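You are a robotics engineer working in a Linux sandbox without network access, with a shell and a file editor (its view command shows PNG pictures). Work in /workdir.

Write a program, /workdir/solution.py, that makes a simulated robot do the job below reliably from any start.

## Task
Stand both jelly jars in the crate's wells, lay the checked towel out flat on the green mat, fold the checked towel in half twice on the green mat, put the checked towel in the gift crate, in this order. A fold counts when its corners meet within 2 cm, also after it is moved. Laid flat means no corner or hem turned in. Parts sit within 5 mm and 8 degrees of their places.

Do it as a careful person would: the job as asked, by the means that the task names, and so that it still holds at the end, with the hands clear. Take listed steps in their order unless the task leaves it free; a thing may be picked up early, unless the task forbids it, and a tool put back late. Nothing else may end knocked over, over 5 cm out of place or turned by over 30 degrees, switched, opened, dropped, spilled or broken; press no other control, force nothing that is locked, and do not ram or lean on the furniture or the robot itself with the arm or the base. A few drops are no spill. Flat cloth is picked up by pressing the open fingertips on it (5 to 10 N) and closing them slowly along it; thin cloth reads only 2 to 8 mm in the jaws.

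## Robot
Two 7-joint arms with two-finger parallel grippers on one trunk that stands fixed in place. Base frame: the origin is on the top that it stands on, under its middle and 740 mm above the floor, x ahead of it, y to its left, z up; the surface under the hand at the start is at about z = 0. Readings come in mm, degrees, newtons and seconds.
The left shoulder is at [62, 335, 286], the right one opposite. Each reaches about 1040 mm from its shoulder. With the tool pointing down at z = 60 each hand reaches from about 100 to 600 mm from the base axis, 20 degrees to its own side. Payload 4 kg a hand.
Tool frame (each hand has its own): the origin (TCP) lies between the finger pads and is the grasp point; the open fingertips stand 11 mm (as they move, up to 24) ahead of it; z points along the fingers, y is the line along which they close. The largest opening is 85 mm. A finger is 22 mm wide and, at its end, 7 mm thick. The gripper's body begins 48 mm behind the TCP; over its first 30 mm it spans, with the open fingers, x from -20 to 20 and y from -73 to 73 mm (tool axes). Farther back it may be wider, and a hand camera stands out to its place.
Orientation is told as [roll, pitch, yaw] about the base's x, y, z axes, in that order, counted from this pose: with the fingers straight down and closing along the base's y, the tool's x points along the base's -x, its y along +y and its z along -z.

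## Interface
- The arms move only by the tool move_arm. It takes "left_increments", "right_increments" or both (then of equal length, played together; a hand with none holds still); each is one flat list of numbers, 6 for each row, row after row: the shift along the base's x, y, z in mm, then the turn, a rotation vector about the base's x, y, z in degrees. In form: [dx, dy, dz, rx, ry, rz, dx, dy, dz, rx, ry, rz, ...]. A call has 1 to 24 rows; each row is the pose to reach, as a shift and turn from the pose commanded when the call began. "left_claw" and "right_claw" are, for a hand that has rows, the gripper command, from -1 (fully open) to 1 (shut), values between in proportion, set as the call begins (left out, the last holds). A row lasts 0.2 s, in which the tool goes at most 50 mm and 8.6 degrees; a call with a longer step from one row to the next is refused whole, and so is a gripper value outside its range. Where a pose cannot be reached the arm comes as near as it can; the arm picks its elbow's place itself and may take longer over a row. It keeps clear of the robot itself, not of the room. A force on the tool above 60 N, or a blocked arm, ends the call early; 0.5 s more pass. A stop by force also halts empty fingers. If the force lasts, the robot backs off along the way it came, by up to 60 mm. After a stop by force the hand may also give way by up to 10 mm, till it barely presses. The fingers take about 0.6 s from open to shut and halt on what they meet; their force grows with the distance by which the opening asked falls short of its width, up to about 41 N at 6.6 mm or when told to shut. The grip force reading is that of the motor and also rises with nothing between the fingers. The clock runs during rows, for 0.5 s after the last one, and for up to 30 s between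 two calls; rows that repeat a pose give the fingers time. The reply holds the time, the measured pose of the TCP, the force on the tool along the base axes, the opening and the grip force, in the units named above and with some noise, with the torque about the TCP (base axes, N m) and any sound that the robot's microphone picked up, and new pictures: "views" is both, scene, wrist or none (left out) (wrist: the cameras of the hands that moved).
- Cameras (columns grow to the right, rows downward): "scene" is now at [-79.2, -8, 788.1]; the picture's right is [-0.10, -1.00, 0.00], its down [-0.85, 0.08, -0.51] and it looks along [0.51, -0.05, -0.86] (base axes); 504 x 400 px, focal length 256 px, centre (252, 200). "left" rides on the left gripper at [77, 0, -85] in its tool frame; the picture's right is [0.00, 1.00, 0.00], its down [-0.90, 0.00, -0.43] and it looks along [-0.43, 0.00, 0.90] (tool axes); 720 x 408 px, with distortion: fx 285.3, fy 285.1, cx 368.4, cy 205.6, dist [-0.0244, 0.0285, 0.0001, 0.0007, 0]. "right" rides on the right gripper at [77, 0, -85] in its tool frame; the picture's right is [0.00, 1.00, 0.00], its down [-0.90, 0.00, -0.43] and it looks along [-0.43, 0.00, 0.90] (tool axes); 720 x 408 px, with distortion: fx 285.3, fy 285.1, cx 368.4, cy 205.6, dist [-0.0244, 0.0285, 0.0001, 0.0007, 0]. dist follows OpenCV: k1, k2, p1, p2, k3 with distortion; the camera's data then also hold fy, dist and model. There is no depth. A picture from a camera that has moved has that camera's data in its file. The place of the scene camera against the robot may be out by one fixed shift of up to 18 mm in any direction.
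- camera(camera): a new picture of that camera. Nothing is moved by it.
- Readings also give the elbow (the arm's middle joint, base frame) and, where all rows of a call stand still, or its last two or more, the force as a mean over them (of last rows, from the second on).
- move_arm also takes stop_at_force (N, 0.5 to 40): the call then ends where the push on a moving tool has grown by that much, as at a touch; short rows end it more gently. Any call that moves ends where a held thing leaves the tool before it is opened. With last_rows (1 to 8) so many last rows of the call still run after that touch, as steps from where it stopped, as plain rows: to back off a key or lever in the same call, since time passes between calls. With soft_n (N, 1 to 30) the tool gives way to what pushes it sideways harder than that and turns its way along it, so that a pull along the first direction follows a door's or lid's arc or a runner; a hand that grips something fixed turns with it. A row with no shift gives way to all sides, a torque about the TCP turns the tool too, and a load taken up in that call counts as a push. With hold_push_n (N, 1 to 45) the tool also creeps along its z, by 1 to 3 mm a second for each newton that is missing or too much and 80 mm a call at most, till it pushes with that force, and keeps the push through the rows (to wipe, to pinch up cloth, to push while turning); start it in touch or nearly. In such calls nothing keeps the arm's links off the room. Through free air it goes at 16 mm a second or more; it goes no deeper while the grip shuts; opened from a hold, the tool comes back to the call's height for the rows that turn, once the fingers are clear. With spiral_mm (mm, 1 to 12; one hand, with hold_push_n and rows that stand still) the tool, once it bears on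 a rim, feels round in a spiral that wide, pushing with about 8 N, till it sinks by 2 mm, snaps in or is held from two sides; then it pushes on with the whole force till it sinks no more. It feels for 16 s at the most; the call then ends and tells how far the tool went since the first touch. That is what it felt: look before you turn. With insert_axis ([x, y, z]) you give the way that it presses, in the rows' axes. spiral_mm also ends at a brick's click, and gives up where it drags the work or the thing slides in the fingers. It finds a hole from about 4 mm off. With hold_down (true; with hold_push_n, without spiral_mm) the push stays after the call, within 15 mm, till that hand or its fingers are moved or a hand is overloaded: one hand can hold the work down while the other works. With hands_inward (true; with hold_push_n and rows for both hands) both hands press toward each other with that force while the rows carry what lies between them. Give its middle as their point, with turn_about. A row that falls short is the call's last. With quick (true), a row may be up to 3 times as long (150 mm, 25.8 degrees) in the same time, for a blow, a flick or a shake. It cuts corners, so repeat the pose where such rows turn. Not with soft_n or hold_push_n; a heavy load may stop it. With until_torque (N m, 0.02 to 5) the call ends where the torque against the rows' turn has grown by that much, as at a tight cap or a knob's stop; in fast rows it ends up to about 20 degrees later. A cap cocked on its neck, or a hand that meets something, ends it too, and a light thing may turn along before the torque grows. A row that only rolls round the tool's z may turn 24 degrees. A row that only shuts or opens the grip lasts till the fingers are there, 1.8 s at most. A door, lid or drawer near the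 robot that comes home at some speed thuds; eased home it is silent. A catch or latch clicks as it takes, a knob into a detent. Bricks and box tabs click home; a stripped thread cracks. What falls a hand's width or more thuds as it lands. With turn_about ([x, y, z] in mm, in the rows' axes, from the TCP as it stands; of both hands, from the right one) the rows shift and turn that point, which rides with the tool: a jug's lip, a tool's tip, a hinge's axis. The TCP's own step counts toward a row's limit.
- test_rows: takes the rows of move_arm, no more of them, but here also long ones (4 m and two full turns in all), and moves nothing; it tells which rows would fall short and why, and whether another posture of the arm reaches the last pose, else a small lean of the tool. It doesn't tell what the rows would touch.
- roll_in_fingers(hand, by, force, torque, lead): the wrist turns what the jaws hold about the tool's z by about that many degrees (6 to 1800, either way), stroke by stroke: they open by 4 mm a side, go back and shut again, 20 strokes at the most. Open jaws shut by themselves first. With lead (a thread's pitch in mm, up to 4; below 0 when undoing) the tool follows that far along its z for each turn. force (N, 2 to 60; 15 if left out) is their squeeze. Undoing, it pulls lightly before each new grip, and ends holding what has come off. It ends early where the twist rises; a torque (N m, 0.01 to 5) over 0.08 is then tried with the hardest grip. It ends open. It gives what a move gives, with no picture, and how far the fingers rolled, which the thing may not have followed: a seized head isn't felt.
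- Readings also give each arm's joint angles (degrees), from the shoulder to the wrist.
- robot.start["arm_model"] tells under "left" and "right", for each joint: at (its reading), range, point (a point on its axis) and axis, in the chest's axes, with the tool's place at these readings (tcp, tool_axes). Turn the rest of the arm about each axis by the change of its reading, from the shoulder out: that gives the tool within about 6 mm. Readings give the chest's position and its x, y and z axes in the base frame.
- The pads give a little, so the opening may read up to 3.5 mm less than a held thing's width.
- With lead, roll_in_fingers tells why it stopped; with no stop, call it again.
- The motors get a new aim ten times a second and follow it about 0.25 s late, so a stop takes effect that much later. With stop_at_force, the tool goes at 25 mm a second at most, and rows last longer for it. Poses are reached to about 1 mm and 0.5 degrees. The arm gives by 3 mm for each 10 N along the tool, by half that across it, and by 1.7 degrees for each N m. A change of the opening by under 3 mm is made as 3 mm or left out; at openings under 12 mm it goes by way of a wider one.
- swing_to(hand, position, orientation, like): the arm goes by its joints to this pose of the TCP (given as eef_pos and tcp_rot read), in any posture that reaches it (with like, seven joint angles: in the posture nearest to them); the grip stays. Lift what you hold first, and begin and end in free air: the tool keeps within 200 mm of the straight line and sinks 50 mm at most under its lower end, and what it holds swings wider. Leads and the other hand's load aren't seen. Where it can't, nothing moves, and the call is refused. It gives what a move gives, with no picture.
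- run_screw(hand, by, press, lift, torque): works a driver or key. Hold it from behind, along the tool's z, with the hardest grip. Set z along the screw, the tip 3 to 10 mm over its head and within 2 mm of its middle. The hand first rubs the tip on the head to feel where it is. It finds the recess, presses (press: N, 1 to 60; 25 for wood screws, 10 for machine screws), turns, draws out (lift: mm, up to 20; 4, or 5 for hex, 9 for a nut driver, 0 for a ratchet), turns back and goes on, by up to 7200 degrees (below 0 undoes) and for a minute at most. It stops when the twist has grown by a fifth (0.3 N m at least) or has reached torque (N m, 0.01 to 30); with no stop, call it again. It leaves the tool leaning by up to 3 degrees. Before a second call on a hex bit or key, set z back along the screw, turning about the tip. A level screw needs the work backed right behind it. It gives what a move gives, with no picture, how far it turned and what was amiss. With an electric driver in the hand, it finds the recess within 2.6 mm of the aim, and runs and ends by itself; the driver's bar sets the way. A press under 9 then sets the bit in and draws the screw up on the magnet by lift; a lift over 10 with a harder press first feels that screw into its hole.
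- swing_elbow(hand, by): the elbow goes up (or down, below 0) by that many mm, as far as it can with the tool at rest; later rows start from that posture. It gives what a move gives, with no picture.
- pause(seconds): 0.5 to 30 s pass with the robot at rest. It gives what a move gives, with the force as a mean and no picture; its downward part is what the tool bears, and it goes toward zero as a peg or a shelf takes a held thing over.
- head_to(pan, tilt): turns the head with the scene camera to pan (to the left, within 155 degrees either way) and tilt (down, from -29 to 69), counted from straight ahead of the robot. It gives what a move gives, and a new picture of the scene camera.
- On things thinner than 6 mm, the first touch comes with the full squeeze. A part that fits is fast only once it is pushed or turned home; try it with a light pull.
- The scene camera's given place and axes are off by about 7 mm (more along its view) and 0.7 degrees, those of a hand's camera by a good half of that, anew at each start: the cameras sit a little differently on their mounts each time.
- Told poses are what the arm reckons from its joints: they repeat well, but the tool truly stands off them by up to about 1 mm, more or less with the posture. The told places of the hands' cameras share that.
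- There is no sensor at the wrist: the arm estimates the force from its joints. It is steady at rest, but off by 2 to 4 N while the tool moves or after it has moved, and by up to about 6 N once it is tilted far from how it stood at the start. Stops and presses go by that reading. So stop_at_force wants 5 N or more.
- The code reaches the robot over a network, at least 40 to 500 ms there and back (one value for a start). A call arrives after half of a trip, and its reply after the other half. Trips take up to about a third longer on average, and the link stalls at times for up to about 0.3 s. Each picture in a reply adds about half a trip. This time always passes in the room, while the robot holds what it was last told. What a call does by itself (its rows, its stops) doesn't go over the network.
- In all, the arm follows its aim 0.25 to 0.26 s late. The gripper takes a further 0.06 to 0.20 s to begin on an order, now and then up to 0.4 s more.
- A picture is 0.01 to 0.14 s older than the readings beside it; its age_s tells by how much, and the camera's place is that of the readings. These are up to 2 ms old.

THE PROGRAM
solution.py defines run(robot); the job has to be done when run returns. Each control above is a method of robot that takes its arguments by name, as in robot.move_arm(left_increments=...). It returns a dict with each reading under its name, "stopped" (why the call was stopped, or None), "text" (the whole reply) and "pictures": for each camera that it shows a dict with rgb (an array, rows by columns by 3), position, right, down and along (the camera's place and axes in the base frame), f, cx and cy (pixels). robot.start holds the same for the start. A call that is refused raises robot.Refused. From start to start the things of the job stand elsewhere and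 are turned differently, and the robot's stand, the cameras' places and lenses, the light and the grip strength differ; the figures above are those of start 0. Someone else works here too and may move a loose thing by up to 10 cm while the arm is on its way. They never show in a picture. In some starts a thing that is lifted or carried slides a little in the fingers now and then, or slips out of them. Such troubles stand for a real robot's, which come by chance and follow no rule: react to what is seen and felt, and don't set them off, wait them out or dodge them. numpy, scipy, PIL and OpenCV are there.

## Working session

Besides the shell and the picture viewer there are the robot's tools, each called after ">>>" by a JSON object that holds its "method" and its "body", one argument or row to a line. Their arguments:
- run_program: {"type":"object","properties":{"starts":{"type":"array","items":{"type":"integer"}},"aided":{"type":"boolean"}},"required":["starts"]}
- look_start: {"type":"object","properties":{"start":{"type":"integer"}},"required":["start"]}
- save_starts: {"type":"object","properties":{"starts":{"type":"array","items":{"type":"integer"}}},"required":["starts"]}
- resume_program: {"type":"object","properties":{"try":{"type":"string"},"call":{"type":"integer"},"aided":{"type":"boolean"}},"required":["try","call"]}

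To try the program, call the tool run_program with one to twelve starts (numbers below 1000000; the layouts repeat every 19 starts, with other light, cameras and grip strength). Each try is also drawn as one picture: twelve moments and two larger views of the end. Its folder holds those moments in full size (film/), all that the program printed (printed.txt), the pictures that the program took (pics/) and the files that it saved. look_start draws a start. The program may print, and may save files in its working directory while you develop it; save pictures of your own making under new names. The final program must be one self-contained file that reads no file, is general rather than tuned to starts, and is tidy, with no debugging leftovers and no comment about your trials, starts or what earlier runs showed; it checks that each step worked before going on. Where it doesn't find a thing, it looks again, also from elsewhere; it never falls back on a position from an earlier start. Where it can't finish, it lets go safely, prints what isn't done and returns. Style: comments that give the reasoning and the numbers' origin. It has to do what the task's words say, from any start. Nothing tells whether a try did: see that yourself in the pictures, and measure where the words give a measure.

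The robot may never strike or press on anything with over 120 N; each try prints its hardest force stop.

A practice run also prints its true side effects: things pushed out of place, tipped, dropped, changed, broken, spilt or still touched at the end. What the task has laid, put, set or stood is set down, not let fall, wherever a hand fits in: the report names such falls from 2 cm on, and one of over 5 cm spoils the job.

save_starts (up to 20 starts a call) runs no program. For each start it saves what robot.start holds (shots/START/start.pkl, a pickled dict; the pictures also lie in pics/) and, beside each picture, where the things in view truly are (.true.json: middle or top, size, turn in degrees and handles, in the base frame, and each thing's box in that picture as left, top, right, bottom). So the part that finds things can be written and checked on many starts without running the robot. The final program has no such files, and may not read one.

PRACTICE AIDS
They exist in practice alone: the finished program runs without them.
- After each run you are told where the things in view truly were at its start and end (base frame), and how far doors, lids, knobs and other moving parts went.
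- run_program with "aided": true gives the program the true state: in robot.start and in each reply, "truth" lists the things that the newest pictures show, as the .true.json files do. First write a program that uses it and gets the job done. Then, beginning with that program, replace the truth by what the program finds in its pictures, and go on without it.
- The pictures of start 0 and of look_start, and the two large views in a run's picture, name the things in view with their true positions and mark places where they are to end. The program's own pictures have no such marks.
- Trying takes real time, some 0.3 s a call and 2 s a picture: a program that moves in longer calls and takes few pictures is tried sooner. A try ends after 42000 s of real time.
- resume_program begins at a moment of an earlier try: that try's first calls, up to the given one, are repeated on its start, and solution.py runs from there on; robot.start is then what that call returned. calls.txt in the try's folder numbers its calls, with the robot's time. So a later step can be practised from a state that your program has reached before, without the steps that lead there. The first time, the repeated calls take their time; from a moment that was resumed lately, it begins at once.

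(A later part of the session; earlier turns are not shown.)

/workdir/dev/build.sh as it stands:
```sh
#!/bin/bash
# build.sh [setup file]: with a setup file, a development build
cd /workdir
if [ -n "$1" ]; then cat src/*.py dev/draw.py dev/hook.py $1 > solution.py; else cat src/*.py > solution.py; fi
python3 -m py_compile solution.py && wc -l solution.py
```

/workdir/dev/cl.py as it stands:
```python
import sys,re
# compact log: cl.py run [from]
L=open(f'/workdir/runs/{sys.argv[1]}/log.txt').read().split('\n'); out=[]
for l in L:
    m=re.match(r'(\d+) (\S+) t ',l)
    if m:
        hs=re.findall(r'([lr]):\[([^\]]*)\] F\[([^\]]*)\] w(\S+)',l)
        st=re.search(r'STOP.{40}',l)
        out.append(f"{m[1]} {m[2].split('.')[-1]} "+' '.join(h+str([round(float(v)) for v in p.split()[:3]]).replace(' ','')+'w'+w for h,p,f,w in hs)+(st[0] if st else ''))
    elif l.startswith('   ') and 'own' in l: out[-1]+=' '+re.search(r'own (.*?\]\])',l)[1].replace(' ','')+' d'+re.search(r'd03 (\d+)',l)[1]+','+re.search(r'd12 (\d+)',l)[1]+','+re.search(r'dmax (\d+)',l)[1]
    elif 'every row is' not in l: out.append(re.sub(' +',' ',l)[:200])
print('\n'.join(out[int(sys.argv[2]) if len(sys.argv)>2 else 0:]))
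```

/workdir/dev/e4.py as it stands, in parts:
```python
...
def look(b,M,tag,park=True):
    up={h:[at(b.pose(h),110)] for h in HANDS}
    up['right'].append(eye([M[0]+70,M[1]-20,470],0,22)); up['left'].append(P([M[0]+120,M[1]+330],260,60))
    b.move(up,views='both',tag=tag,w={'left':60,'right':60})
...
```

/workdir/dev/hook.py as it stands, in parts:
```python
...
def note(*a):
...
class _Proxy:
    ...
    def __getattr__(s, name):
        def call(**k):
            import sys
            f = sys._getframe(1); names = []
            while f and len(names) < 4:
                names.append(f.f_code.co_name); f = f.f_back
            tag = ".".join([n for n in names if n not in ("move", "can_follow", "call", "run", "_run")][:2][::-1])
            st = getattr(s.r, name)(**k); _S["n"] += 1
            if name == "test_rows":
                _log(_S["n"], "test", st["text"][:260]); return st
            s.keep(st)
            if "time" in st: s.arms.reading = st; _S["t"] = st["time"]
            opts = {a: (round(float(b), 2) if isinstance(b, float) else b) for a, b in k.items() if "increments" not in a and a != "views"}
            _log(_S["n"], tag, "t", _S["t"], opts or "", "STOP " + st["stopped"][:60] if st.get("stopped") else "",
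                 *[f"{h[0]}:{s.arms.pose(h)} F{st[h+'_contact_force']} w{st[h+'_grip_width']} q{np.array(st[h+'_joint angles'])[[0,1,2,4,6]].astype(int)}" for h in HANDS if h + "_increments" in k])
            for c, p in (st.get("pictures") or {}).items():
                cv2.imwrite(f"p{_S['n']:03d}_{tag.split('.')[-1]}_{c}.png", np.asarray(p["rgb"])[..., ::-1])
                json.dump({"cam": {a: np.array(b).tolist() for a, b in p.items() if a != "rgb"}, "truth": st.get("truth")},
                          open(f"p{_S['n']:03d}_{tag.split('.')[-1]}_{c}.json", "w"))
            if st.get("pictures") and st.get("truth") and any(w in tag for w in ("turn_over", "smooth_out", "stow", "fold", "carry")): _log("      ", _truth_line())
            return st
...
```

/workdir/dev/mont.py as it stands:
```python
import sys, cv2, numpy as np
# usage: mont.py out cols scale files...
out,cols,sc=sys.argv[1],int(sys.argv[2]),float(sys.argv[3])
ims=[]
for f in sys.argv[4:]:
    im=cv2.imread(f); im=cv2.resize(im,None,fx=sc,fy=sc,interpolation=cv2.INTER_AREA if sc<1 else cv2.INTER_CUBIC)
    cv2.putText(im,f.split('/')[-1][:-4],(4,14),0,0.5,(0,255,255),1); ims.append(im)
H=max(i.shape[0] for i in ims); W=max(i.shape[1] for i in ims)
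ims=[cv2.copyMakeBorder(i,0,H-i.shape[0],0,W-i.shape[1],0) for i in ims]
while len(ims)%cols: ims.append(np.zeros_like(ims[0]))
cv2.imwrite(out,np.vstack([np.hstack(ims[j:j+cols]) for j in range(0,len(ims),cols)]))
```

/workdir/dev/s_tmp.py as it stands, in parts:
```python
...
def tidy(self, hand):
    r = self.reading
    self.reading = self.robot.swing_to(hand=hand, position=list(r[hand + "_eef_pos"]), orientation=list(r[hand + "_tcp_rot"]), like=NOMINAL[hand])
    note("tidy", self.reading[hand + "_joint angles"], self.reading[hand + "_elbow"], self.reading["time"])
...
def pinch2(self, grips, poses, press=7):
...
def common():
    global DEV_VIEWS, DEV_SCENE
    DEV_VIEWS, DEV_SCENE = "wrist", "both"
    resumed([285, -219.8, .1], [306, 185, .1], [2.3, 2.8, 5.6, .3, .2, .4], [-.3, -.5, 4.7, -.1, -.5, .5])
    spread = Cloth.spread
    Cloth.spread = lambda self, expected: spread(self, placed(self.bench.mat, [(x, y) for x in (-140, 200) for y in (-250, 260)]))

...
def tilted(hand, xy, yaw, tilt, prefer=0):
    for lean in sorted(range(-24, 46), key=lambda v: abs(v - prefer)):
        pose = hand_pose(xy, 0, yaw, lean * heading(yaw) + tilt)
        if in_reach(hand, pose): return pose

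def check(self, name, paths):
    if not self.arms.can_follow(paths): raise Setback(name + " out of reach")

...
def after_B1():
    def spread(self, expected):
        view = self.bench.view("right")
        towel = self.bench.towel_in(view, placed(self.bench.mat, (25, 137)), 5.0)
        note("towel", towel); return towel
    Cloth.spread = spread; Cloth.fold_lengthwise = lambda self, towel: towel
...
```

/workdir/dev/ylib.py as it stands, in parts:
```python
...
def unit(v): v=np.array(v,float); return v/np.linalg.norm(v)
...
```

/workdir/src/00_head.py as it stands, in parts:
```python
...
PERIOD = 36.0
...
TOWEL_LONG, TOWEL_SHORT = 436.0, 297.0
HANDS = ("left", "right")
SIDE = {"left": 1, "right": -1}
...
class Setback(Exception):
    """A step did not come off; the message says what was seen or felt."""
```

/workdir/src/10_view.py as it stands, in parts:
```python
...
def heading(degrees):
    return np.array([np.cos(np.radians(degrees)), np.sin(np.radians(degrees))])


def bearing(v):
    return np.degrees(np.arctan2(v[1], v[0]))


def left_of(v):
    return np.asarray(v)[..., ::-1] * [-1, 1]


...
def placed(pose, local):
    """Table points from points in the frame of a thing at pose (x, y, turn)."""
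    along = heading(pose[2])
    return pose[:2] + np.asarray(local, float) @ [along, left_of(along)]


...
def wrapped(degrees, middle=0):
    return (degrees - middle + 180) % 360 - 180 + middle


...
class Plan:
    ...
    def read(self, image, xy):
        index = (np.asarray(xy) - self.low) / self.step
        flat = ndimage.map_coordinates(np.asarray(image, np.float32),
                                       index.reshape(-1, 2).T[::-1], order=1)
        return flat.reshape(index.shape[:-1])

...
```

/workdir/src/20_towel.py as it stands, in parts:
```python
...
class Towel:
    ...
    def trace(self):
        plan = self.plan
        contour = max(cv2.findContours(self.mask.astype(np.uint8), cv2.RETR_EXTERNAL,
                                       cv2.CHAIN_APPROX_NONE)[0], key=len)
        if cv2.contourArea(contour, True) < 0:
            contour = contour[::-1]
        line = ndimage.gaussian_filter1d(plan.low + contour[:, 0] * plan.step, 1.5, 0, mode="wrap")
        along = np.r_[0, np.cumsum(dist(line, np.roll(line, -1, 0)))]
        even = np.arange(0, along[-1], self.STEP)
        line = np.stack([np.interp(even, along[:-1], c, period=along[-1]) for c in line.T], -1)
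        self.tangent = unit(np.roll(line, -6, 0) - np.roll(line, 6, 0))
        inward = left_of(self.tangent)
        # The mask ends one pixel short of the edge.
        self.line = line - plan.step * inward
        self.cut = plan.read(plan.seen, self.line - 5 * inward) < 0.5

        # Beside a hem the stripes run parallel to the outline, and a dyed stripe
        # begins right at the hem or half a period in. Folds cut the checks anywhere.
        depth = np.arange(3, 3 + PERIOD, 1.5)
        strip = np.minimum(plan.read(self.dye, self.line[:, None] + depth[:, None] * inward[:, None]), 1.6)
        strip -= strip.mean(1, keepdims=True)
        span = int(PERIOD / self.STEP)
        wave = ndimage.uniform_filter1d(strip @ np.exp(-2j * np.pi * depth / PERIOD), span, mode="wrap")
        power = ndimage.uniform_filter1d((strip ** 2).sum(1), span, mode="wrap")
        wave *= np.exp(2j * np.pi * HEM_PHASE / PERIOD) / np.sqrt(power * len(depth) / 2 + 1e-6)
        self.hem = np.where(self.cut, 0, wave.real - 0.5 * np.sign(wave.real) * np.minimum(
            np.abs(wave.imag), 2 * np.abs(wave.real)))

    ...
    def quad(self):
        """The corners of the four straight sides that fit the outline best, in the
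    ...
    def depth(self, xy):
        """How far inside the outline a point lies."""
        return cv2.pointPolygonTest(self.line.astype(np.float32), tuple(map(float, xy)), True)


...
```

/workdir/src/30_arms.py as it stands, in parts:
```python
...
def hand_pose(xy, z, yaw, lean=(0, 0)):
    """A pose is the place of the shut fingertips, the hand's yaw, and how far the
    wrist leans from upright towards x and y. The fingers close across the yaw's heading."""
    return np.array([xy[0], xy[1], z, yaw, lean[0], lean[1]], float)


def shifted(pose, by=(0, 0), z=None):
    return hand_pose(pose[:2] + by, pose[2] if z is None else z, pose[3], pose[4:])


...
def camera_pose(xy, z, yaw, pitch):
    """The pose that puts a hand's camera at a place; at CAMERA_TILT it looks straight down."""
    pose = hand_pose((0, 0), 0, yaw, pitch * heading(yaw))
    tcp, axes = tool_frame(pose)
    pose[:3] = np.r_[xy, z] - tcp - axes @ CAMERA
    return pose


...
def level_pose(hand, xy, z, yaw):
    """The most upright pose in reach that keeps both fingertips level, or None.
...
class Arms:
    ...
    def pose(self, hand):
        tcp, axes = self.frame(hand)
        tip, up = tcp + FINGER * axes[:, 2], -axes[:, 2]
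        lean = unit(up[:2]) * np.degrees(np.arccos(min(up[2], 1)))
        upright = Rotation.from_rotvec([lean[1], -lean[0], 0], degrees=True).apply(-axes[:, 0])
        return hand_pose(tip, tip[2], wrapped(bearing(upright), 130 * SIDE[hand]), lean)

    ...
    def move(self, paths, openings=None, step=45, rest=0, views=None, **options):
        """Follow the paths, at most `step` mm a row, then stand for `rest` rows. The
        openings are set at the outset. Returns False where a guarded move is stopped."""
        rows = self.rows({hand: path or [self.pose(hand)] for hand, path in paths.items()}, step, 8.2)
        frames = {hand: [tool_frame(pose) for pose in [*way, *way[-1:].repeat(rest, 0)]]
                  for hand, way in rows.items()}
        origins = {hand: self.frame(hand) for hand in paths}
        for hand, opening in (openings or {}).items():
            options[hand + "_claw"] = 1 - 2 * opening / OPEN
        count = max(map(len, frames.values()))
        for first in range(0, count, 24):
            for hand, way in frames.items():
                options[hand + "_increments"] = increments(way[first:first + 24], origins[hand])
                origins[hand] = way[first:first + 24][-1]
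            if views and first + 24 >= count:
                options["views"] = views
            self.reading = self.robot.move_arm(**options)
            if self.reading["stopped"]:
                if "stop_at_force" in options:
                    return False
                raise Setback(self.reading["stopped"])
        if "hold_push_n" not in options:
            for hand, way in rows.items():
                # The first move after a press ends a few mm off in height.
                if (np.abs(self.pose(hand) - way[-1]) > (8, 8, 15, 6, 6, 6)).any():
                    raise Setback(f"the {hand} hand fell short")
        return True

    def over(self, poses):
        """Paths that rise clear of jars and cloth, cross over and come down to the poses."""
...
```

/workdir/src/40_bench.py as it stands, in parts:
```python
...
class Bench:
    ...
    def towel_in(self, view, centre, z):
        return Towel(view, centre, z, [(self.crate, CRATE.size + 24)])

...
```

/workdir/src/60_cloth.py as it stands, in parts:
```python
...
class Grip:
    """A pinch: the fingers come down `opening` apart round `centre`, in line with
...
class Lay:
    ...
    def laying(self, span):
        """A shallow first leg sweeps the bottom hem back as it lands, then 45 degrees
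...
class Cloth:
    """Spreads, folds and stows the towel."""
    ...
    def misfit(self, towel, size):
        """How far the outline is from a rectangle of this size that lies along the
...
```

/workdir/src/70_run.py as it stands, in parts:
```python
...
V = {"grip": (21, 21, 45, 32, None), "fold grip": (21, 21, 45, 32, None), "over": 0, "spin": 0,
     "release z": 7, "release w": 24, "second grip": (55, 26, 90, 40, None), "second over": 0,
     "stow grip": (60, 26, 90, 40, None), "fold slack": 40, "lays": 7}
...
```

View /workdir/view/m.png

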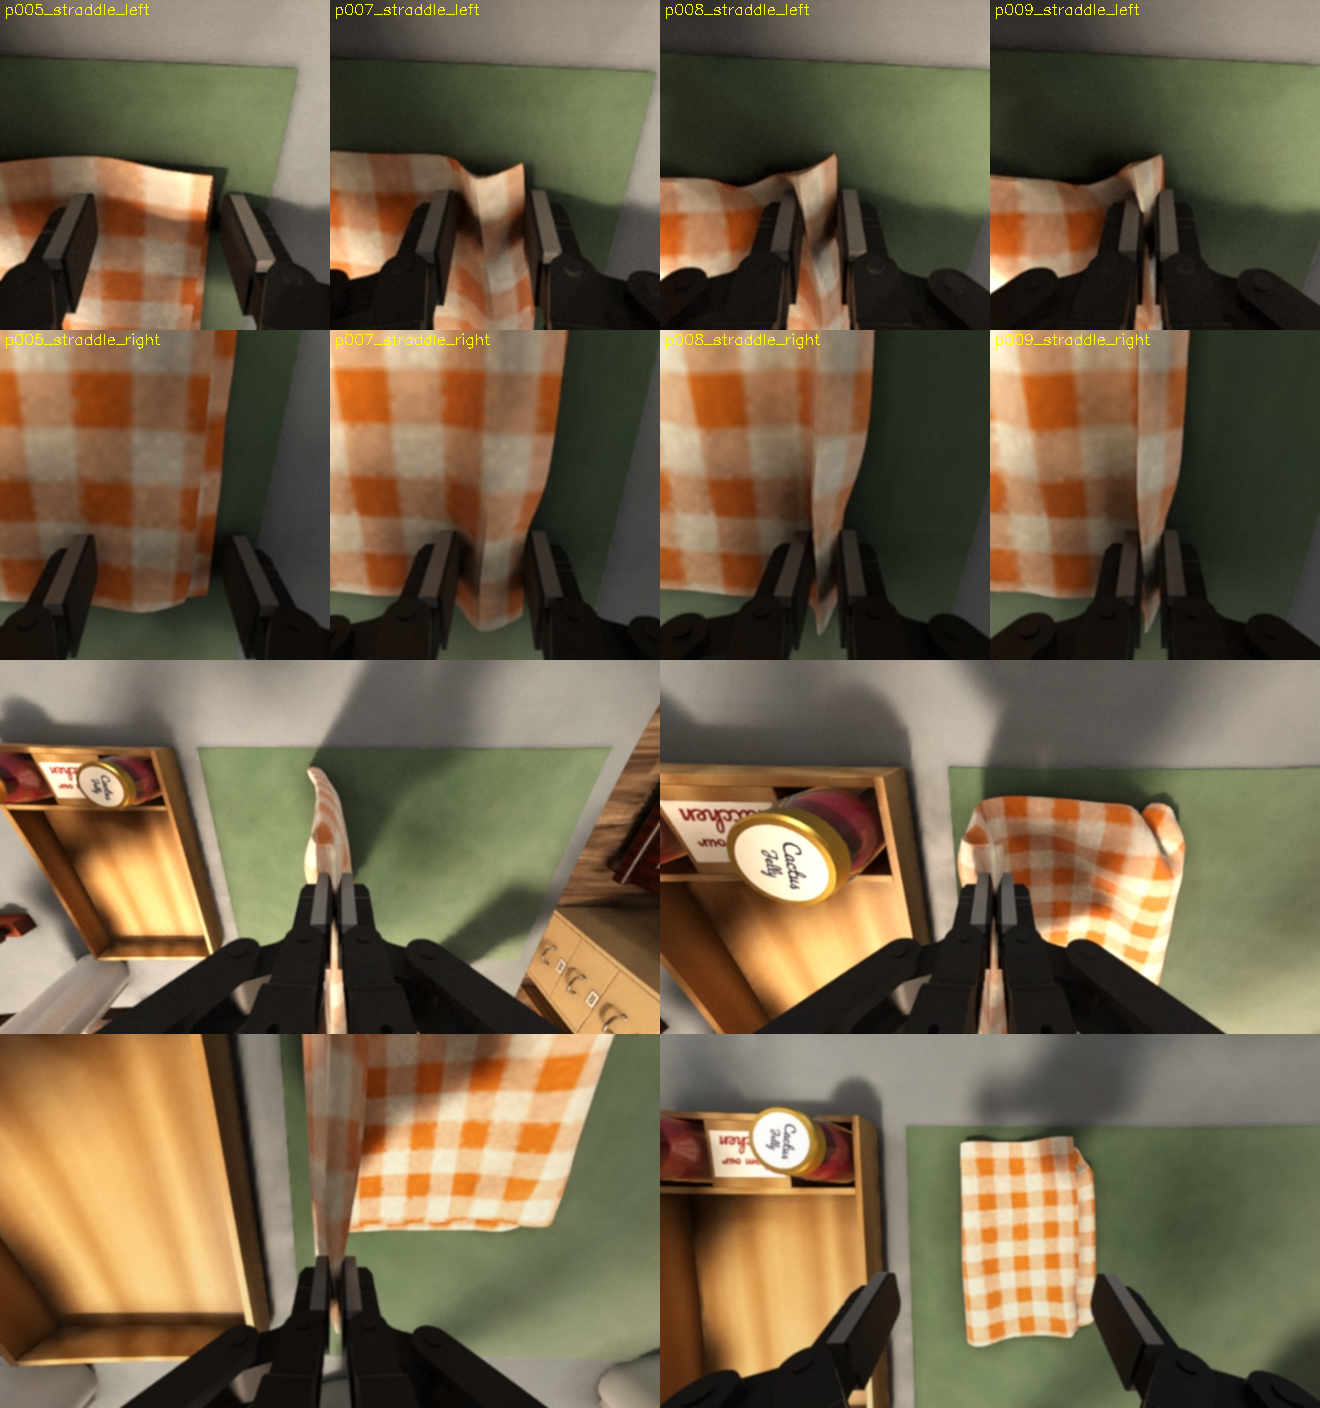

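```bash
cd /workdir; python3 - <<'EOF'
s=open('src/20_towel.py').read()
s=s.replace("        self.hem = np.where(self.cut","        self.wave = wave\n        self.hem = np.where(self.cut")
open('src/20_towel.py','w').write(s)
s=open('src/30_arms.py').read()
s=s.replace('''            if self.reading["stopped"]:
''','''            if self.reading["stopped"] and not ("hold_push_n" in options and "left the tool" in self.reading["stopped"]):
''')
open('src/30_arms.py','w').write(s)
EOF
cat > dev/x11.py <<'EOF'
def hang_and_lay(self, name, centres, poses, goal, turn, drop, opening, press):
    """goal: pose of the crease's middle at the end; its heading is the way of laying."""
    arms = self.arms
    start = np.mean([centres[h] for h in HANDS], 0); way = heading(goal[2])
    def at(hand, middle, part, z):
        pivot = np.r_[0, 0, part * turn]
        return hand_pose(middle + placed(pivot, centres[hand] - start), z, poses[hand][3] + part * turn, placed(pivot, poses[hand][4:]))
    run = V["run"] * drop; first = goal[:2] - run * way
    up = {hand: [at(hand, start, 0, drop + 18)] + [at(hand, start + p * (first - start), p, drop + 18) for p in (.33, .67, 1)] for hand in HANDS}
    down = {hand: [at(hand, goal[:2] - back * way, 1, z) for back, z in ((0.66 * run, 0.76 * drop), (22, 32), (0, V["end z"]))] for hand in HANDS}
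    check(self, name, {hand: arms.over(poses)[hand] + up[hand] + down[hand] for hand in HANDS})
    pinch2(self, {hand: Grip(centres[hand], way, opening, 0) for hand in HANDS}, poses, press)
    arms.move(up, step=28, views="wrist", rest=2); arms.move(down, step=22, views="wrist")
    arms.move({hand: [shifted(arms.pose(hand), 8 * way)] for hand in HANDS}, dict.fromkeys(HANDS, 36), rest=1, views="wrist")
    arms.move({hand: [shifted(arms.pose(hand), z=70)] for hand in HANDS}, step=30)

def foldE1(self, towel):
    arms, mat = self.arms, self.bench.mat
    if abs(arms.reading["right_joint angles"][0]) > 110: arms.tidy("right")
    nr, fr, fl, nl = towel.quad()
    near, far = (nr + nl) / 2, (fr + fl) / 2
    out = unit(far - near); shift = V["shift1"] * left_of(out)
    centres = {"left": near + V["inset"] * out + shift, "right": far - V["inset"] * out + shift}
    poses = {hand: level_pose(hand, centres[hand], 0, bearing(out) + 180 * SIDE[hand]) for hand in HANDS}
    hang_and_lay(self, "fold 1", centres, poses, np.r_[placed(mat, (32, 55)), mat[2] - 90], wrapped(mat[2] - bearing(out)), TOWEL_LONG / 2 - 28, 56, 7)
    return lookE1(self)

def lookE1(self):
    mat = self.bench.mat
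    views = self.bench.look({"left": camera_pose(placed(mat, (32, 150)), 300, 90, 20), "right": hand_pose(placed(mat, (180, -190)), 240, -150)})
    towel = self.bench.towel_in(views["left"], placed(mat, (32, 137)), 4.0)
    note("towel", towel); self.misfit(towel, (TOWEL_SHORT, TOWEL_LONG / 2))
    side = towel.tangent @ heading(mat[2]) < -0.9
    note("E by phase", [round(np.angle(w.mean()) / 2 / np.pi * PERIOD, 1) for w in np.array_split(towel.wave[side], 5)])
    return towel

def foldE2(self, towel):
    arms, mat = self.arms, self.bench.mat
    nr, fr, fl, nl = towel.quad()
    crease, hem = (nr + fr) / 2, (nl + fl) / 2
    out = unit(hem - crease); shift = V["shift2"] * left_of(out)
    def edge(point): return point - towel.depth(point) * unit(np.mean([crease, hem], 0) - point)
    crease, hem = edge(crease), edge(hem)
    centres = {"left": hem - V["hem in"] * out + shift, "right": crease + V["crease in"] * out + shift}
    poses = {"left": tilted("left", centres["left"], bearing(out), 0, V["lean2"]), "right": tilted("right", centres["right"], bearing(out) - 360, 0, V["crease lean"])}
    hang_and_lay(self, "fold 2", centres, poses, np.r_[placed(mat, (68, 218)), mat[2] + 90], wrapped(mat[2] + 180 - bearing(out)), TOWEL_SHORT / 2 - V["open2"] / 2, V["open2"], V["press2"])
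    return lookE2(self)

def lookE2(self):
    mat = self.bench.mat
    views = self.bench.look({"left": camera_pose(placed(mat, (100, 170)), 290, 180, 20), "right": hand_pose(placed(mat, (200, -150)), 240, -180)})
    towel = self.bench.towel_in(views["left"], placed(mat, (68, 170)), 6.0)
    note("towel", towel); self.misfit(towel, (TOWEL_LONG / 2, TOWEL_SHORT / 2))
    if towel.area > 0.29 * 436 * 297: raise Setback("askew")
    self.arms.move({"left": [hand_pose(placed(mat, (200, 400)), 240, 180)]})
    return towel
Cloth.fold_lengthwise, Cloth.fold_across = foldE1, foldE2
EOF
cat > dev/s7.py <<'EOF'
def setup(k):
    common()
    V.update({"inset": 25, "shift1": 6, "run": 1.3, "end z": 13, "shift2": 0, "hem in": 11, "crease in": 8, "lean2": 18, "crease lean": -6, "open2": 56, "press2": 8,
              "most tilt": 1.8, "parts": (.22, .45, .7, 1), "thick3": 5.2,
              "open3": 48, "outside3": 4, "insets3": (27, 27), "press3": 10, "tilt3": 6, "end y3": 10, "wall z": 15, "release w3": 44})
EOF
cat dev/x8.py dev/x9.py dev/x10.py dev/x11.py dev/s7.py > dev/s_tmp.py; dev/build.sh dev/s_tmp.py
```

```text
1832 solution.py
```

>>> {"method": "resume_program", "body": {
  "try": "006_start5",
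  "call": 103,
  "aided": true
}}

```text
start 5: the program ran to its end; ended at 330 s after 31 calls; force stops 0; side effects: none; picture: runs/021_start5/film.png
truly, at the start (base frame, mm): cactus jelly jar middle [276.0, 435.0, 41.0], turned -103.0 degrees; cactus jelly jar middle [405.0, 373.0, 41.0], turned 177.0 degrees; checked towel middle [578.0, -328.0, 23.0], its own corners [[662.0, -442.0, 20.0], [566.0, -426.0, 1.0], [465.0, -234.0, 9.0], [634.0, -407.0, 37.0]], 21% lying open; green mat top [285.0, -220.0, 2.0], turned 90.0 degrees; gift crate top [269.0, 185.0, 5.0], turned 90.0 degrees; gift crate middle [303.0, 185.0, 20.0], turned 90.0 degrees
truly, at the end (base frame, mm): cactus jelly jar middle [445.0, 251.0, 46.0], turned -126.0 degrees; cactus jelly jar middle [446.0, 116.0, 46.0], turned 170.0 degrees; checked towel middle [352.0, -70.0, 15.0], its own corners [[268.0, -133.0, 3.0], [428.0, -39.0, 3.0], [226.0, -112.0, 3.0], [239.0, -123.0, 3.0]], 28% lying open; green mat top [285.0, -220.0, 2.0], turned 90.0 degrees; gift crate top [272.0, 185.0, 5.0], turned 90.0 degrees; gift crate middle [306.0, 185.0, 20.0], turned 90.0 degrees
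0.97 | 0.25[42,17,289,287] | 0.26 | Not done: the right hand fell short | sim 330s wall 351s
```

```bash
cd /workdir; python3 dev/cl.py 021_start5 2
```

```text
NOTE quad [[165.0, -423.0], [460.0, -418.0], [467.0, 14.0], [176.0, 14.0]] sides [294.8 432.4 291.1 436.7] lacking [6.7 4.4 5.3 7.7] area 0.974
3 tidy 
NOTE tidy [-11.4, 46.9, -59.3, 57.6, 22.9, 114.2, 140.9] [356.1, -397.9, 577.0] 266.1
5 pinch2 l[221,-153,153]w56.5 r[441,-198,158]w56.5
6 pinch2 l[196,-199,69]w56.5 r[438,-195,70]w56.5
7 pinch2 l[196,-199,8]w56.5 r[439,-198,7]w56.5
8 pinch2 l[196,-199,0]w56.8 r[440,-197,0]w56.5
9 pinch2 l[196,-197,4]w2.8 r[442,-193,8]w6.5
10 pinch2 l[195,-197,22]w2.8 r[438,-196,19]w2.8
11 hang_and_lay l[195,81,207]w2.8 r[439,83,208]w2.8 [[194,37,3],[475,80,31],[465,80,23],[180,70,31]] d45,13,295
12 hang_and_lay l[195,-164,14]w2.8 r[438,-164,14]w2.8 [[193,47,3],[477,-4,11],[468,9,10],[181,9,4]] d40,16,296
13 hang_and_lay l[195,-173,14]w35.5 r[438,-173,13]w35.5 [[193,47,3],[477,-4,11],[468,10,10],[181,7,4]] d42,17,296
14 hang_and_lay l[194,-172,71]w35.5 r[437,-173,71]w35.5
15 look l[317,-34,172]w85.2 r[466,-409,239]w85.2
TOWEL 15 area 0.25 open 0.49 top 36.0 own [[193, 47, 3], [477, -4, 11], [468, 10, 10], [181, 7, 4]] d03 42 d12 17 d01 289 d23 287 dmax 296
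NOTE quad [[170.0, -186.0], [463.0, -178.0], [475.0, -5.0], [175.0, -10.0]] sides [293.6 174.1 299.9 176.2] lacking [ 2.6 2.4 4.3 67.9] area 0.505
NOTE E by phase [np.float64(1.7), np.float64(0.9), np.float64(1.1), np.float64(6.9), np.float64(0.2)]
17 pinch2 l[323,-51,69]w56.0 r[316,-175,70]w56.0
18 pinch2 l[323,-50,10]w56.0 r[317,-175,9]w56.0
19 pinch2 l[323,-53,3]w56.5 r[317,-174,1]w56.0
20 pinch2 l[325,-54,8]w5.2 r[318,-174,5]w2.8
21 pinch2 l[323,-51,21]w2.0 r[316,-175,24]w2.5
22 hang_and_lay l[290,-159,139]w2.0 r[416,-158,138]w2.5 [[253,-120,3],[425,-41,11],[217,-137,23],[236,-170,17]] d55,229,229
23 hang_and_lay l[291,-1,14]w2.0 r[414,-1,13]w2.5 [[268,-133,3],[427,-39,3],[226,-112,3],[239,-122,3]] d31,214,214
24 hang_and_lay l[291,7,13]w36.0 r[414,7,13]w36.5 [[268,-133,3],[428,-40,3],[226,-112,3],[240,-123,3]] d30,214,214
25 hang_and_lay l[291,7,70]w36.0 r[414,7,71]w36.5
26 look l[349,-51,162]w85.2 r[485,-370,239]w84.8
TOWEL 26 area 0.26 open 0.28 top 43.0 own [[268, -133, 3], [428, -39, 3], [226, -112, 3], [239, -123, 3]] d03 31 d12 215 d01 186 d23 17 dmax 215
NOTE quad [[226.0, -126.0], [479.0, -155.0], [419.0, 17.0], [214.0, 15.0]] sides [254.6 181.6 204.6 141.4] lacking [ 9.5 28.8 6.8 1.6] area 1.029
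27 lookE2 l[485,181,240]w85.2
29 straddle l[390,3,69]w48.5 r[243,-11,68]w48.0
30 straddle l[390,4,10]w48.5 r[243,-13,9]w48.0
PRINT Not done: the right hand fell short
31 let_go l[392,2,140]w48.5 r[245,-11,139]w48.0
```

```bash
cd /workdir; cd runs/021_start5; python3 ../../dev/mont.py ../../view/m.png 2 0.9 p011_hang_and_lay_left.png p012_hang_and_lay_left.png p015_look_left.png t02_015.png
```

```text
(no output)
```

View /workdir/view/m.png

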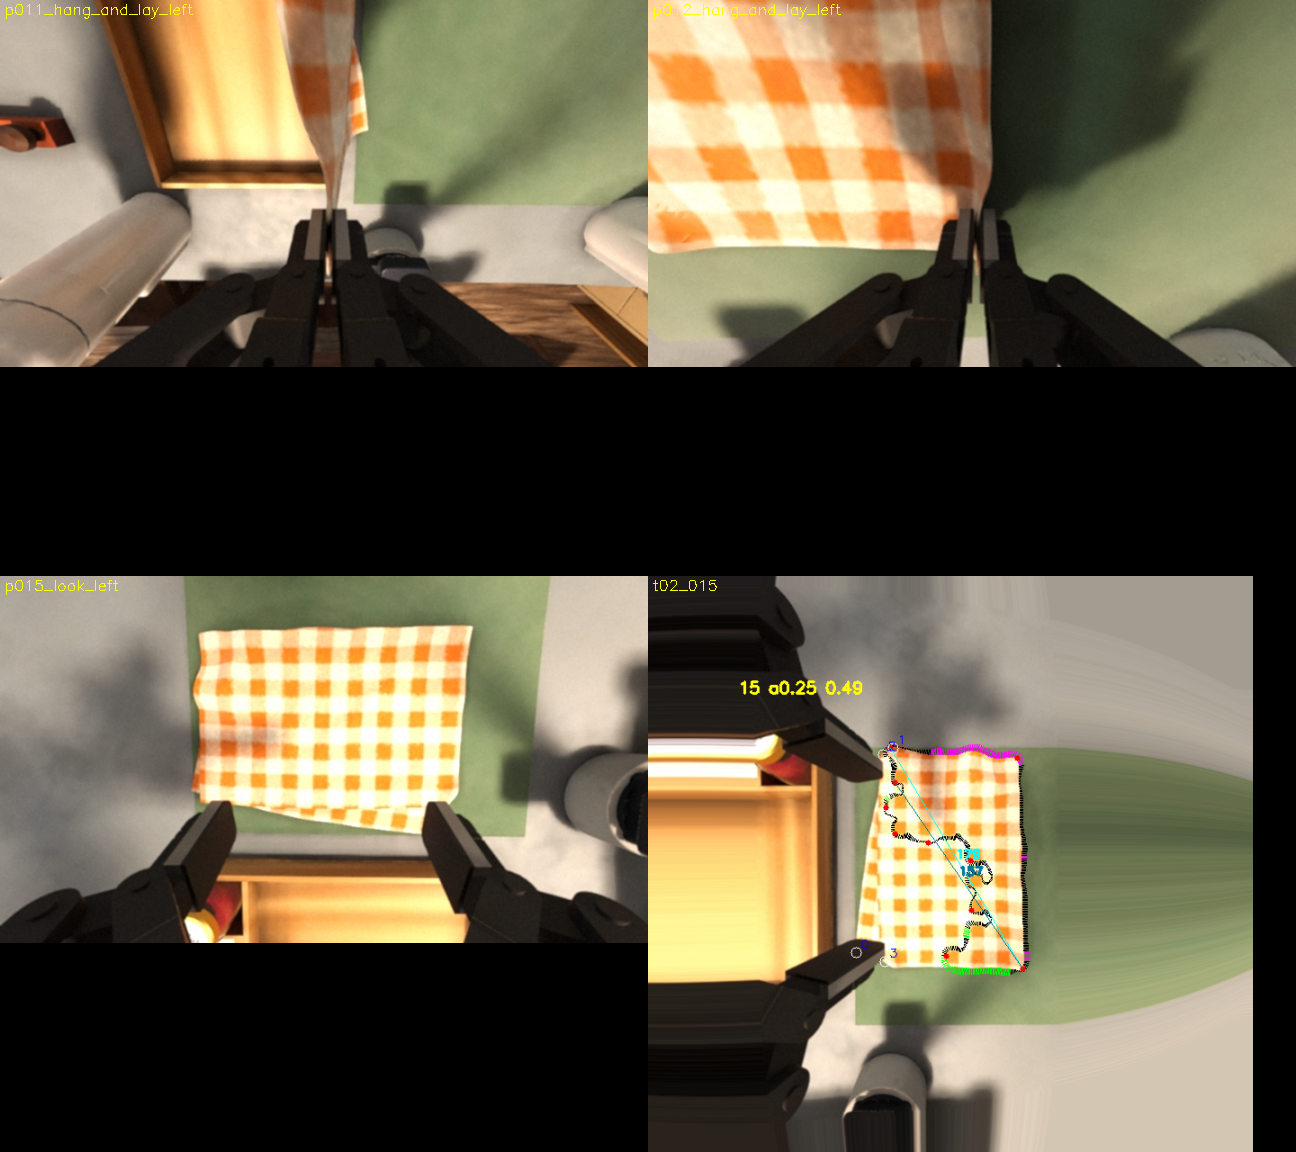

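```bash
cd /workdir; python3 - <<'EOF'
import cv2,numpy as np,glob
fs=['021_start5/p008_pinch2_left','021_start5/p009_pinch2_left','021_start5/p008_pinch2_right','021_start5/p009_pinch2_right','015_start5/p008_pinch2_left','015_start5/p009_pinch2_left','015_start5/p008_pinch2_right','015_start5/p009_pinch2_right','021_start5/p019_pinch2_left','021_start5/p020_pinch2_left','021_start5/p019_pinch2_right','021_start5/p020_pinch2_right']
ims=[]
for f in fs:
    im=cv2.imread('runs/'+f+'.png')[20:360,200:540]; cv2.putText(im,f[:3]+f[10:],(4,14),0,.5,(0,255,255),1); ims.append(im)
cv2.imwrite('/workdir/view/m.png',np.vstack([np.hstack(ims[i:i+4]) for i in (0,4,8)]))
EOF
sed -n '9,14p' runs/021_start5/log.txt | cut -c1-260
```

```text
6 hang_and_lay.pinch2 t 273.7 {'left_claw': -0.32, 'right_claw': -0.32}  l:[ 195.9 -198.6   69.4  180.6    0.    -0.3] F[0.0, 1.6, -0.1] w56.5 q[ 99  50  45 -38 -47] r:[ 437.8 -195.3   69.5 -179.4    0.    -0.3] F[-2.4, -0.1, 1.6] w56.5 q[ 11  30 -10   8 -26]
7 hang_and_lay.pinch2 t 274.8   l:[ 195.5 -198.6    7.7  180.6   -0.     0.2] F[-1.2, 1.2, -0.2] w56.5 q[ 98  55  41 -41 -45] r:[ 439.4 -197.7    7.1 -179.4   -0.1    0.2] F[-1.1, -0.4, -0.1] w56.5 q[ 14  38  -7  10 -28]
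8 hang_and_lay.pinch2 t 276.2 {'hold_push_n': 7}  l:[ 195.6 -198.7    0.1  180.6   -0.     0.2] F[-2.4, 0.8, 6.7] w56.8 q[ 97  55  40 -41 -44] r:[ 439.7 -197.2    0.  -179.4   -0.2    0.1] F[-1.7, 0.0, 4.9] w56.5 q[ 14  39  -7  10 -28]
9 hang_and_lay.pinch2 t 278.5 {'hold_push_n': 7, 'left_claw': 1.0, 'right_claw': 1.0}  l:[ 195.9 -196.8    4.5  180.3    0.2    0.2] F[-0.6, 6.5, 12.2] w2.8 q[ 97  55  40 -41 -44] r:[ 442.3 -193.4    7.6 -179.3   -0.4   -0. ] F[1.5, 1.7, 18.5] w6.5 q[ 14  38  
10 hang_and_lay.pinch2 t 279.8   l:[ 195.3 -197.1   22.2  180.2    0.1    0.3] F[-0.3, 1.2, -0.7] w2.8 q[ 98  53  41 -40 -45] r:[ 437.6 -196.5   19.  -179.4   -0.     0.2] F[-2.0, -0.4, -0.2] w2.8 q[ 13  36  -7   9 -28]
11 foldE1.hang_and_lay t 284.6   l:[195.2  81.1 207.1 180.2  -0.2  -0.1] F[-0.7, -0.3, -1.7] w2.8 q[118   1  59  -1 -58] r:[ 438.6   83.1  207.9 -179.8    0.1   -0.2] F[-3.4, -0.2, -0.2] w2.8 q[ 40  38 -12   7 -52]
```

View /workdir/view/m.png

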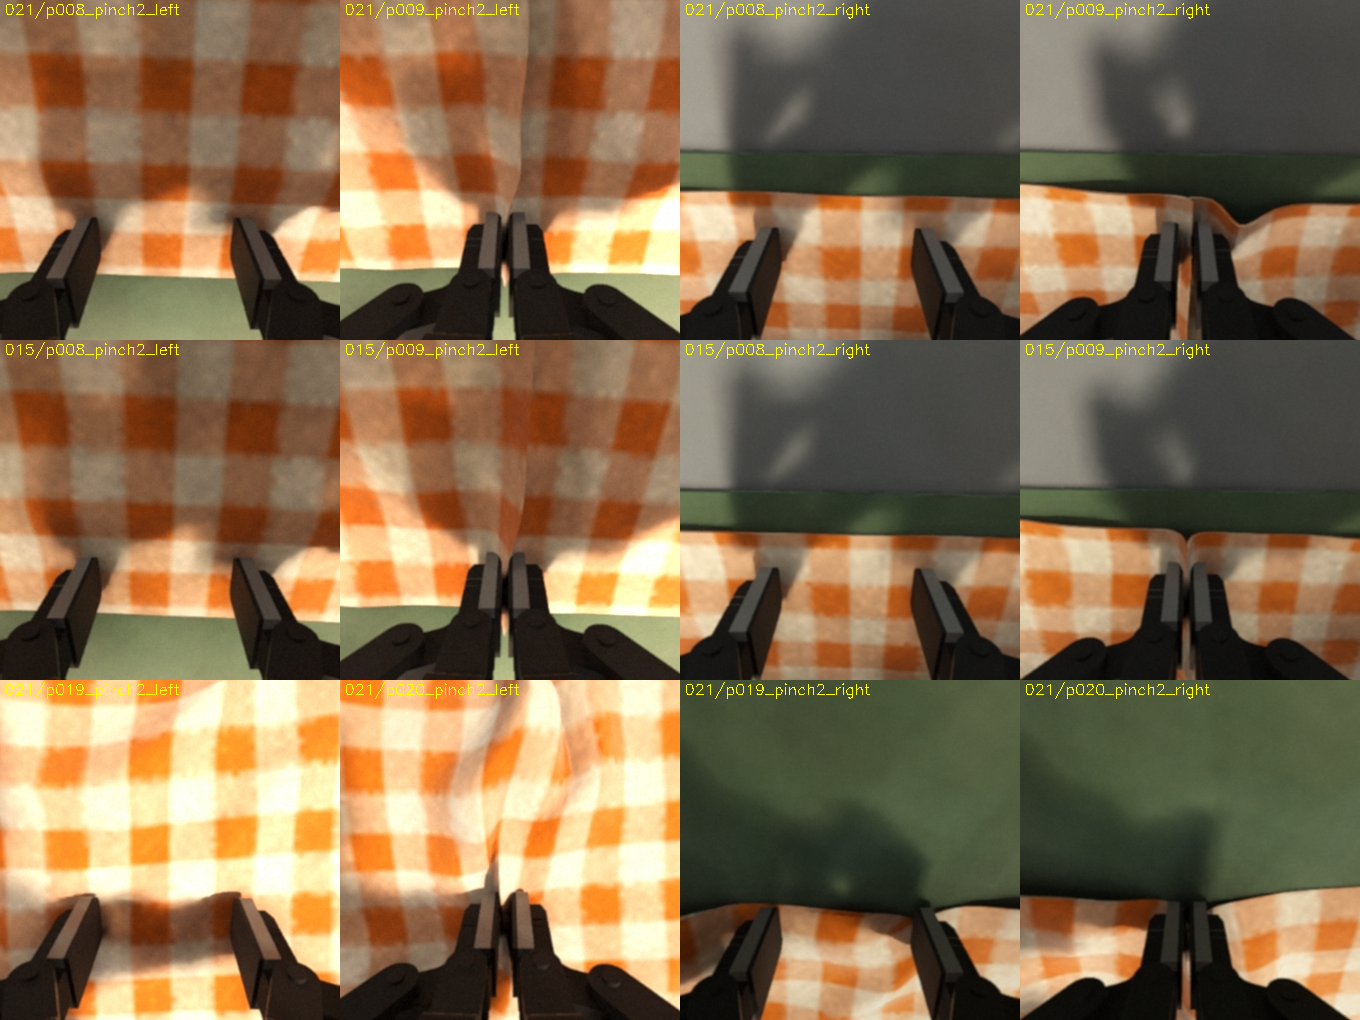

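```bash
cd /workdir; for r in 007 008 009 010 011 012 013 014; do echo "== $r"; grep -A4 "^def setup" runs/${r}_start5/solution.py | tail -3 | cut -c1-330; grep "hold_push_n.*claw': 1.0" runs/${r}_start5/log.txt | sed 's/ F\[[^]]*\]//g; s/  */ /g; s/q\[[^]]*\]//g; s/{[^}]*}//' | cut -c1-150; tail -1 runs/${r}_start5/printed.txt | cut -c1-150; done
```

```text
== 007
    DEV_VIEWS, DEV_SCENE = "both", "both"
    V["grip"] = V["fold grip"] = (17, 17, 45, 24, None)
    _log("start", k, V)
Not done: the mat or the crate is nowhere to be seen | sim 279s wall 85s
== 008
    DEV_VIEWS, DEV_SCENE = "both", "both"
    V["grip"] = V["fold grip"] = (17, 17, 45, 24, None)
    resumed([285, -219.8, .1], [306, 185, .1], [2.3, 2.8, 5.6, .3, .2, .4], [-.3, -.5, 4.7, -.1, -.5, .5])
13 turn_over.pinch t 273.3  l:[200.1 -12. 4.4 44.5 0. 0.3] w2.0 r:[ 188.6 -395.9 9. -45.4 17.8 -17.9] w0.0
17 turn_over.pinch t 280.0  r:[ 196.7 -388. 8.8 -45.2 17.6 -17.7] w0.0
0.98 | Not done: the fingers shut on nothing | sim 285s wall 182s
== 009
    DEV_VIEWS, DEV_SCENE = "wrist", "both"
    V["grip"] = V["fold grip"] = (12, 12, 45, 36, None)
    V["fold slack"] = 80
7 turn_over.pinch t 265.5  l:[201.5 -12.8 4.6 44.5 -0.1 0.6] w1.5 r:[ 188.8 -397.6 7.6 -44.8 17.4 -17.4] w1.5
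0.97 | 0.44 | Not done: the fold is out of reach | sim 280s wall 139s
== 010
    DEV_VIEWS, DEV_SCENE = "wrist", "both"
    V["grip"] = V["fold grip"] = (12, 12, 45, 36, None)
    V.update({"fold slack": 80, "spin": 90, "release": "press", "release w": 56, "release z": 12})
7 turn_over.pinch t 265.5  l:[201.1 -12.6 4.6 44.5 -0.2 0.6] w1.5  r:[ 190.5 -396.8 8.7 -44.9 17.2 -17.5] w1.5 
20 turn_over.pinch t 289.5  r:[ 407.1 -374. 5.9 -181.2 -0.5 0.3] w2.5 
0.97 | 0.50 | Not done: the right hand fell short | sim 298s wall 274s
== 011
    common()
    V.update({"inset": 25, "open1": 36, "open2": 60, "off2": -10, "way2": 1, "yaw2": 180, "press2": 8})
    Cloth.stow = lambda self, towel: None
9 middle_fold.pinch2 t 277.4  l:[319.6 -11.2 4.6 89.3 -0.4 0.4] w0.0  r:[ 313.1 -395.9 6. -91.4 0.3 -10.1] w2.5 
0.97 | Not done: stopped in row 2 (left hand): the held thing left the tool; the commanded pose is now the measured o | sim 282s wall 130s
== 012
    common()
    V.update({"inset": 25, "open1": 56, "open2": 70, "off2": -10, "way2": 1, "yaw2": 180, "press2": 8})
    Cloth.stow = lambda self, towel: None
7 middle_fold.pinch2 t 275.2  l:[321.6 -12.6 4.8 89. -0.1 0.5] w2.8  r:[ 314. -396.3 6.1 -91. -0.5 -9.7] w2.5 
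19 middle_fold.pinch2 t 301.1  r:[ 365. -213.1 4.7 -179.7 -0.5 -0.1] w2.0 
0.97 | 0.48 | 0.26 | sim 313s wall 384s
== 013
    V.update({"open2": 50, "outside": 5, "a2": 65, "yaw2": 0, "press2": 8, "over2": 0, "lean2": 0, "end z2": 14, "release w2": 56,
              "open3": 56, "outside3": 6, "a3": 70, "press3": 8})
    Cloth.fold_across, Cloth.stow = fold2b, stow2
9 fold2b.pinch2 t 300.8  r:[ 366.3 -388.1 4.6 -0. -0.3 0.3] w2.8 
27 stow2.pinch2 t 329.1  r:[ 329.4 -206.2 7.7 -8.3 -0.2 0.2] w1.5 
0.48 | 0.28 | 0.14[42,95,144,128] | sim 345s wall 447s
== 014
    V.update({"open2": 56, "outside": 5, "a2": 65, "yaw2": 0, "press2": 10, "over2": 0, "lean2": 0, "end z2": 14, "release w2": 60, "tilt2": 4,
              "open3": 56, "outside3": 6, "a3": 70, "press3": 8, "tilt3": 6})
    Cloth.fold_across, Cloth.stow = fold2b, stow2
10 fold2b.pinch2 t 301.9  r:[ 366.4 -380.1 5.1 -0.2 -0.2 -3.6] w6.0 
26 stow2.pinch2 t 329.4  r:[ 371.8 -161.7 6. -0.3 -0.3 -6.1] w12.5 
0.48 | 0.24[18,114,108,11] | 0.36[32,23,24,22] | sim 346s wall 462s
```

```bash
cd /workdir; cat > dev/s9.py <<'EOF'
def probe(self, towel):
    arms = self.arms
    nr, fr, fl, nl = towel.quad()
    hem, crease = (nr + fr) / 2, (nl + fl) / 2; out = unit(crease - hem)
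    poses = {"left": level_pose("left", crease - 9 * out, 0, bearing(out) + 180), "right": level_pose("right", hem + 16 * out, 0, bearing(out) - 180)}
    for force, w, steps in ((22, 60, 1), (4, 85, 1), (10, 60, 8), (34, 85, 1)):
        note("probe", force, w, steps)
        arms.move(arms.over({h: shifted(p, z=45) for h, p in poses.items()}) if force == 22 else {h: [shifted(p, z=30)] for h, p in poses.items()}, dict.fromkeys(HANDS, w), rest=2)
        arms.move({h: [shifted(p, z=7 - 8 * (w > 70))] for h, p in poses.items()}, step=30)
        arms.move(dict.fromkeys(HANDS, []), rest=4, hold_push_n=force)
        for k in range(steps):
            arms.move(dict.fromkeys(HANDS, []), dict.fromkeys(HANDS, w * (1 - (k + 1) / steps)), rest=3 if k == steps - 1 else 0, hold_push_n=force)
        arms.move({h: [shifted(arms.pose(h), z=35)] for h in HANDS}, step=15, views="wrist")
        arms.move({h: [shifted(p, z=9)] for h, p in poses.items()}, step=20)
        arms.move(dict.fromkeys(HANDS, []), rest=3, hold_push_n=6)
        arms.move(dict.fromkeys(HANDS, []), dict.fromkeys(HANDS, min(85, w + 14)), rest=3, hold_push_n=6, views="wrist")
    raise Setback("end")
def setup(k):
    common(); after_B1(); Cloth.fold_across = probe
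EOF
sed -i 's/"fold", "carry")/"fold", "carry", "probe", "hang")/' dev/hook.py
cat dev/x8.py dev/x9.py dev/x10.py dev/x11.py dev/s9.py > dev/s_tmp.py; dev/build.sh dev/s_tmp.py
```

```text
1846 solution.py
```

>>> {"method": "resume_program", "body": {
  "try": "015_start5",
  "call": 120,
  "aided": true
}}

```text
start 5: the program ran to its end; ended at 381 s after 40 calls; force stops 0; side effects: none; picture: runs/022_start5/film.png
truly, at the start (base frame, mm): cactus jelly jar middle [276.0, 435.0, 41.0], turned -103.0 degrees; cactus jelly jar middle [405.0, 373.0, 41.0], turned 177.0 degrees; checked towel middle [578.0, -328.0, 23.0], its own corners [[662.0, -442.0, 20.0], [566.0, -426.0, 1.0], [465.0, -234.0, 9.0], [634.0, -407.0, 37.0]], 21% lying open; green mat top [285.0, -220.0, 2.0], turned 90.0 degrees; gift crate top [269.0, 185.0, 5.0], turned 90.0 degrees; gift crate middle [303.0, 185.0, 20.0], turned 90.0 degrees
truly, at the end (base frame, mm): checked towel middle [312.0, -101.0, 13.0], its own corners [[213.0, -194.0, 8.0], [362.0, -208.0, 3.0], [459.0, -170.0, 3.0], [185.0, -165.0, 13.0]], 38% lying open; green mat top [285.0, -220.0, 2.0], turned 90.0 degrees; gift crate middle [306.0, 185.0, 20.0], turned 90.0 degrees
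0.51 | Not done: stopped in row 5 (left hand): the held thing left the tool; the commanded pose is now the measured o | sim 381s wall 712s
```

```bash
cd /workdir; python3 dev/cl.py 022_start5 0 | grep "NOTE\|\[\[\|PRINT\|STOP"
```

```text
TOWEL 0 area 0.51 open 0.52 top 16.0 own [[163, -199, 16], [453, -200, 3], [463, -195, 3], [169, -198, 10]] d03 9 d12 11 d01 290 d23 294 dmax 300
NOTE probe 22 60 1
6 probe l[311,10,25]w2.0 r[310,-188,29]w2.5 [[188,-200,11],[434,-194,4],[458,-186,3],[173,-189,14]] d19,25,285
9 probe l[310,10,1]w74.0 r[310,-188,0]w74.0 [[187,-201,9],[449,-189,4],[458,-186,3],[173,-189,14]] d19,10,285
NOTE probe 4 85 1
14 probe l[310,10,33]w3.2 r[310,-187,34]w2.8 [[190,-181,10],[397,-195,3],[455,-175,3],[175,-169,14]] d20,61,280
17 probe l[310,10,-1]w85.2 r[311,-188,10]w85.2 [[189,-184,9],[399,-197,3],[455,-176,3],[174,-169,14]] d22,60,281
NOTE probe 10 60 8
29 probe l[310,11,31]w2.0 r[310,-188,31]w3.2 [[206,-191,10],[376,-203,3],[452,-177,3],[176,-169,13]] d37,80,276
32 probe l[310,11,0]w74.0 r[311,-188,6]w74.8 [[209,-197,8],[392,-198,3],[453,-177,3],[175,-169,13]] d44,65,278
NOTE probe 34 85 1
37 probe l[311,10,20]w0.0 r[310,-188,26]w4.5STOP stopped in row 5 (left hand): the held  [[213,-194,8],[347,-201,3],[459,-170,3],[185,-165,14]] d41,116,274
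PRINT Not done: stopped in row 5 (left hand): the held thing left the tool; the commanded pose is now the measured one
```

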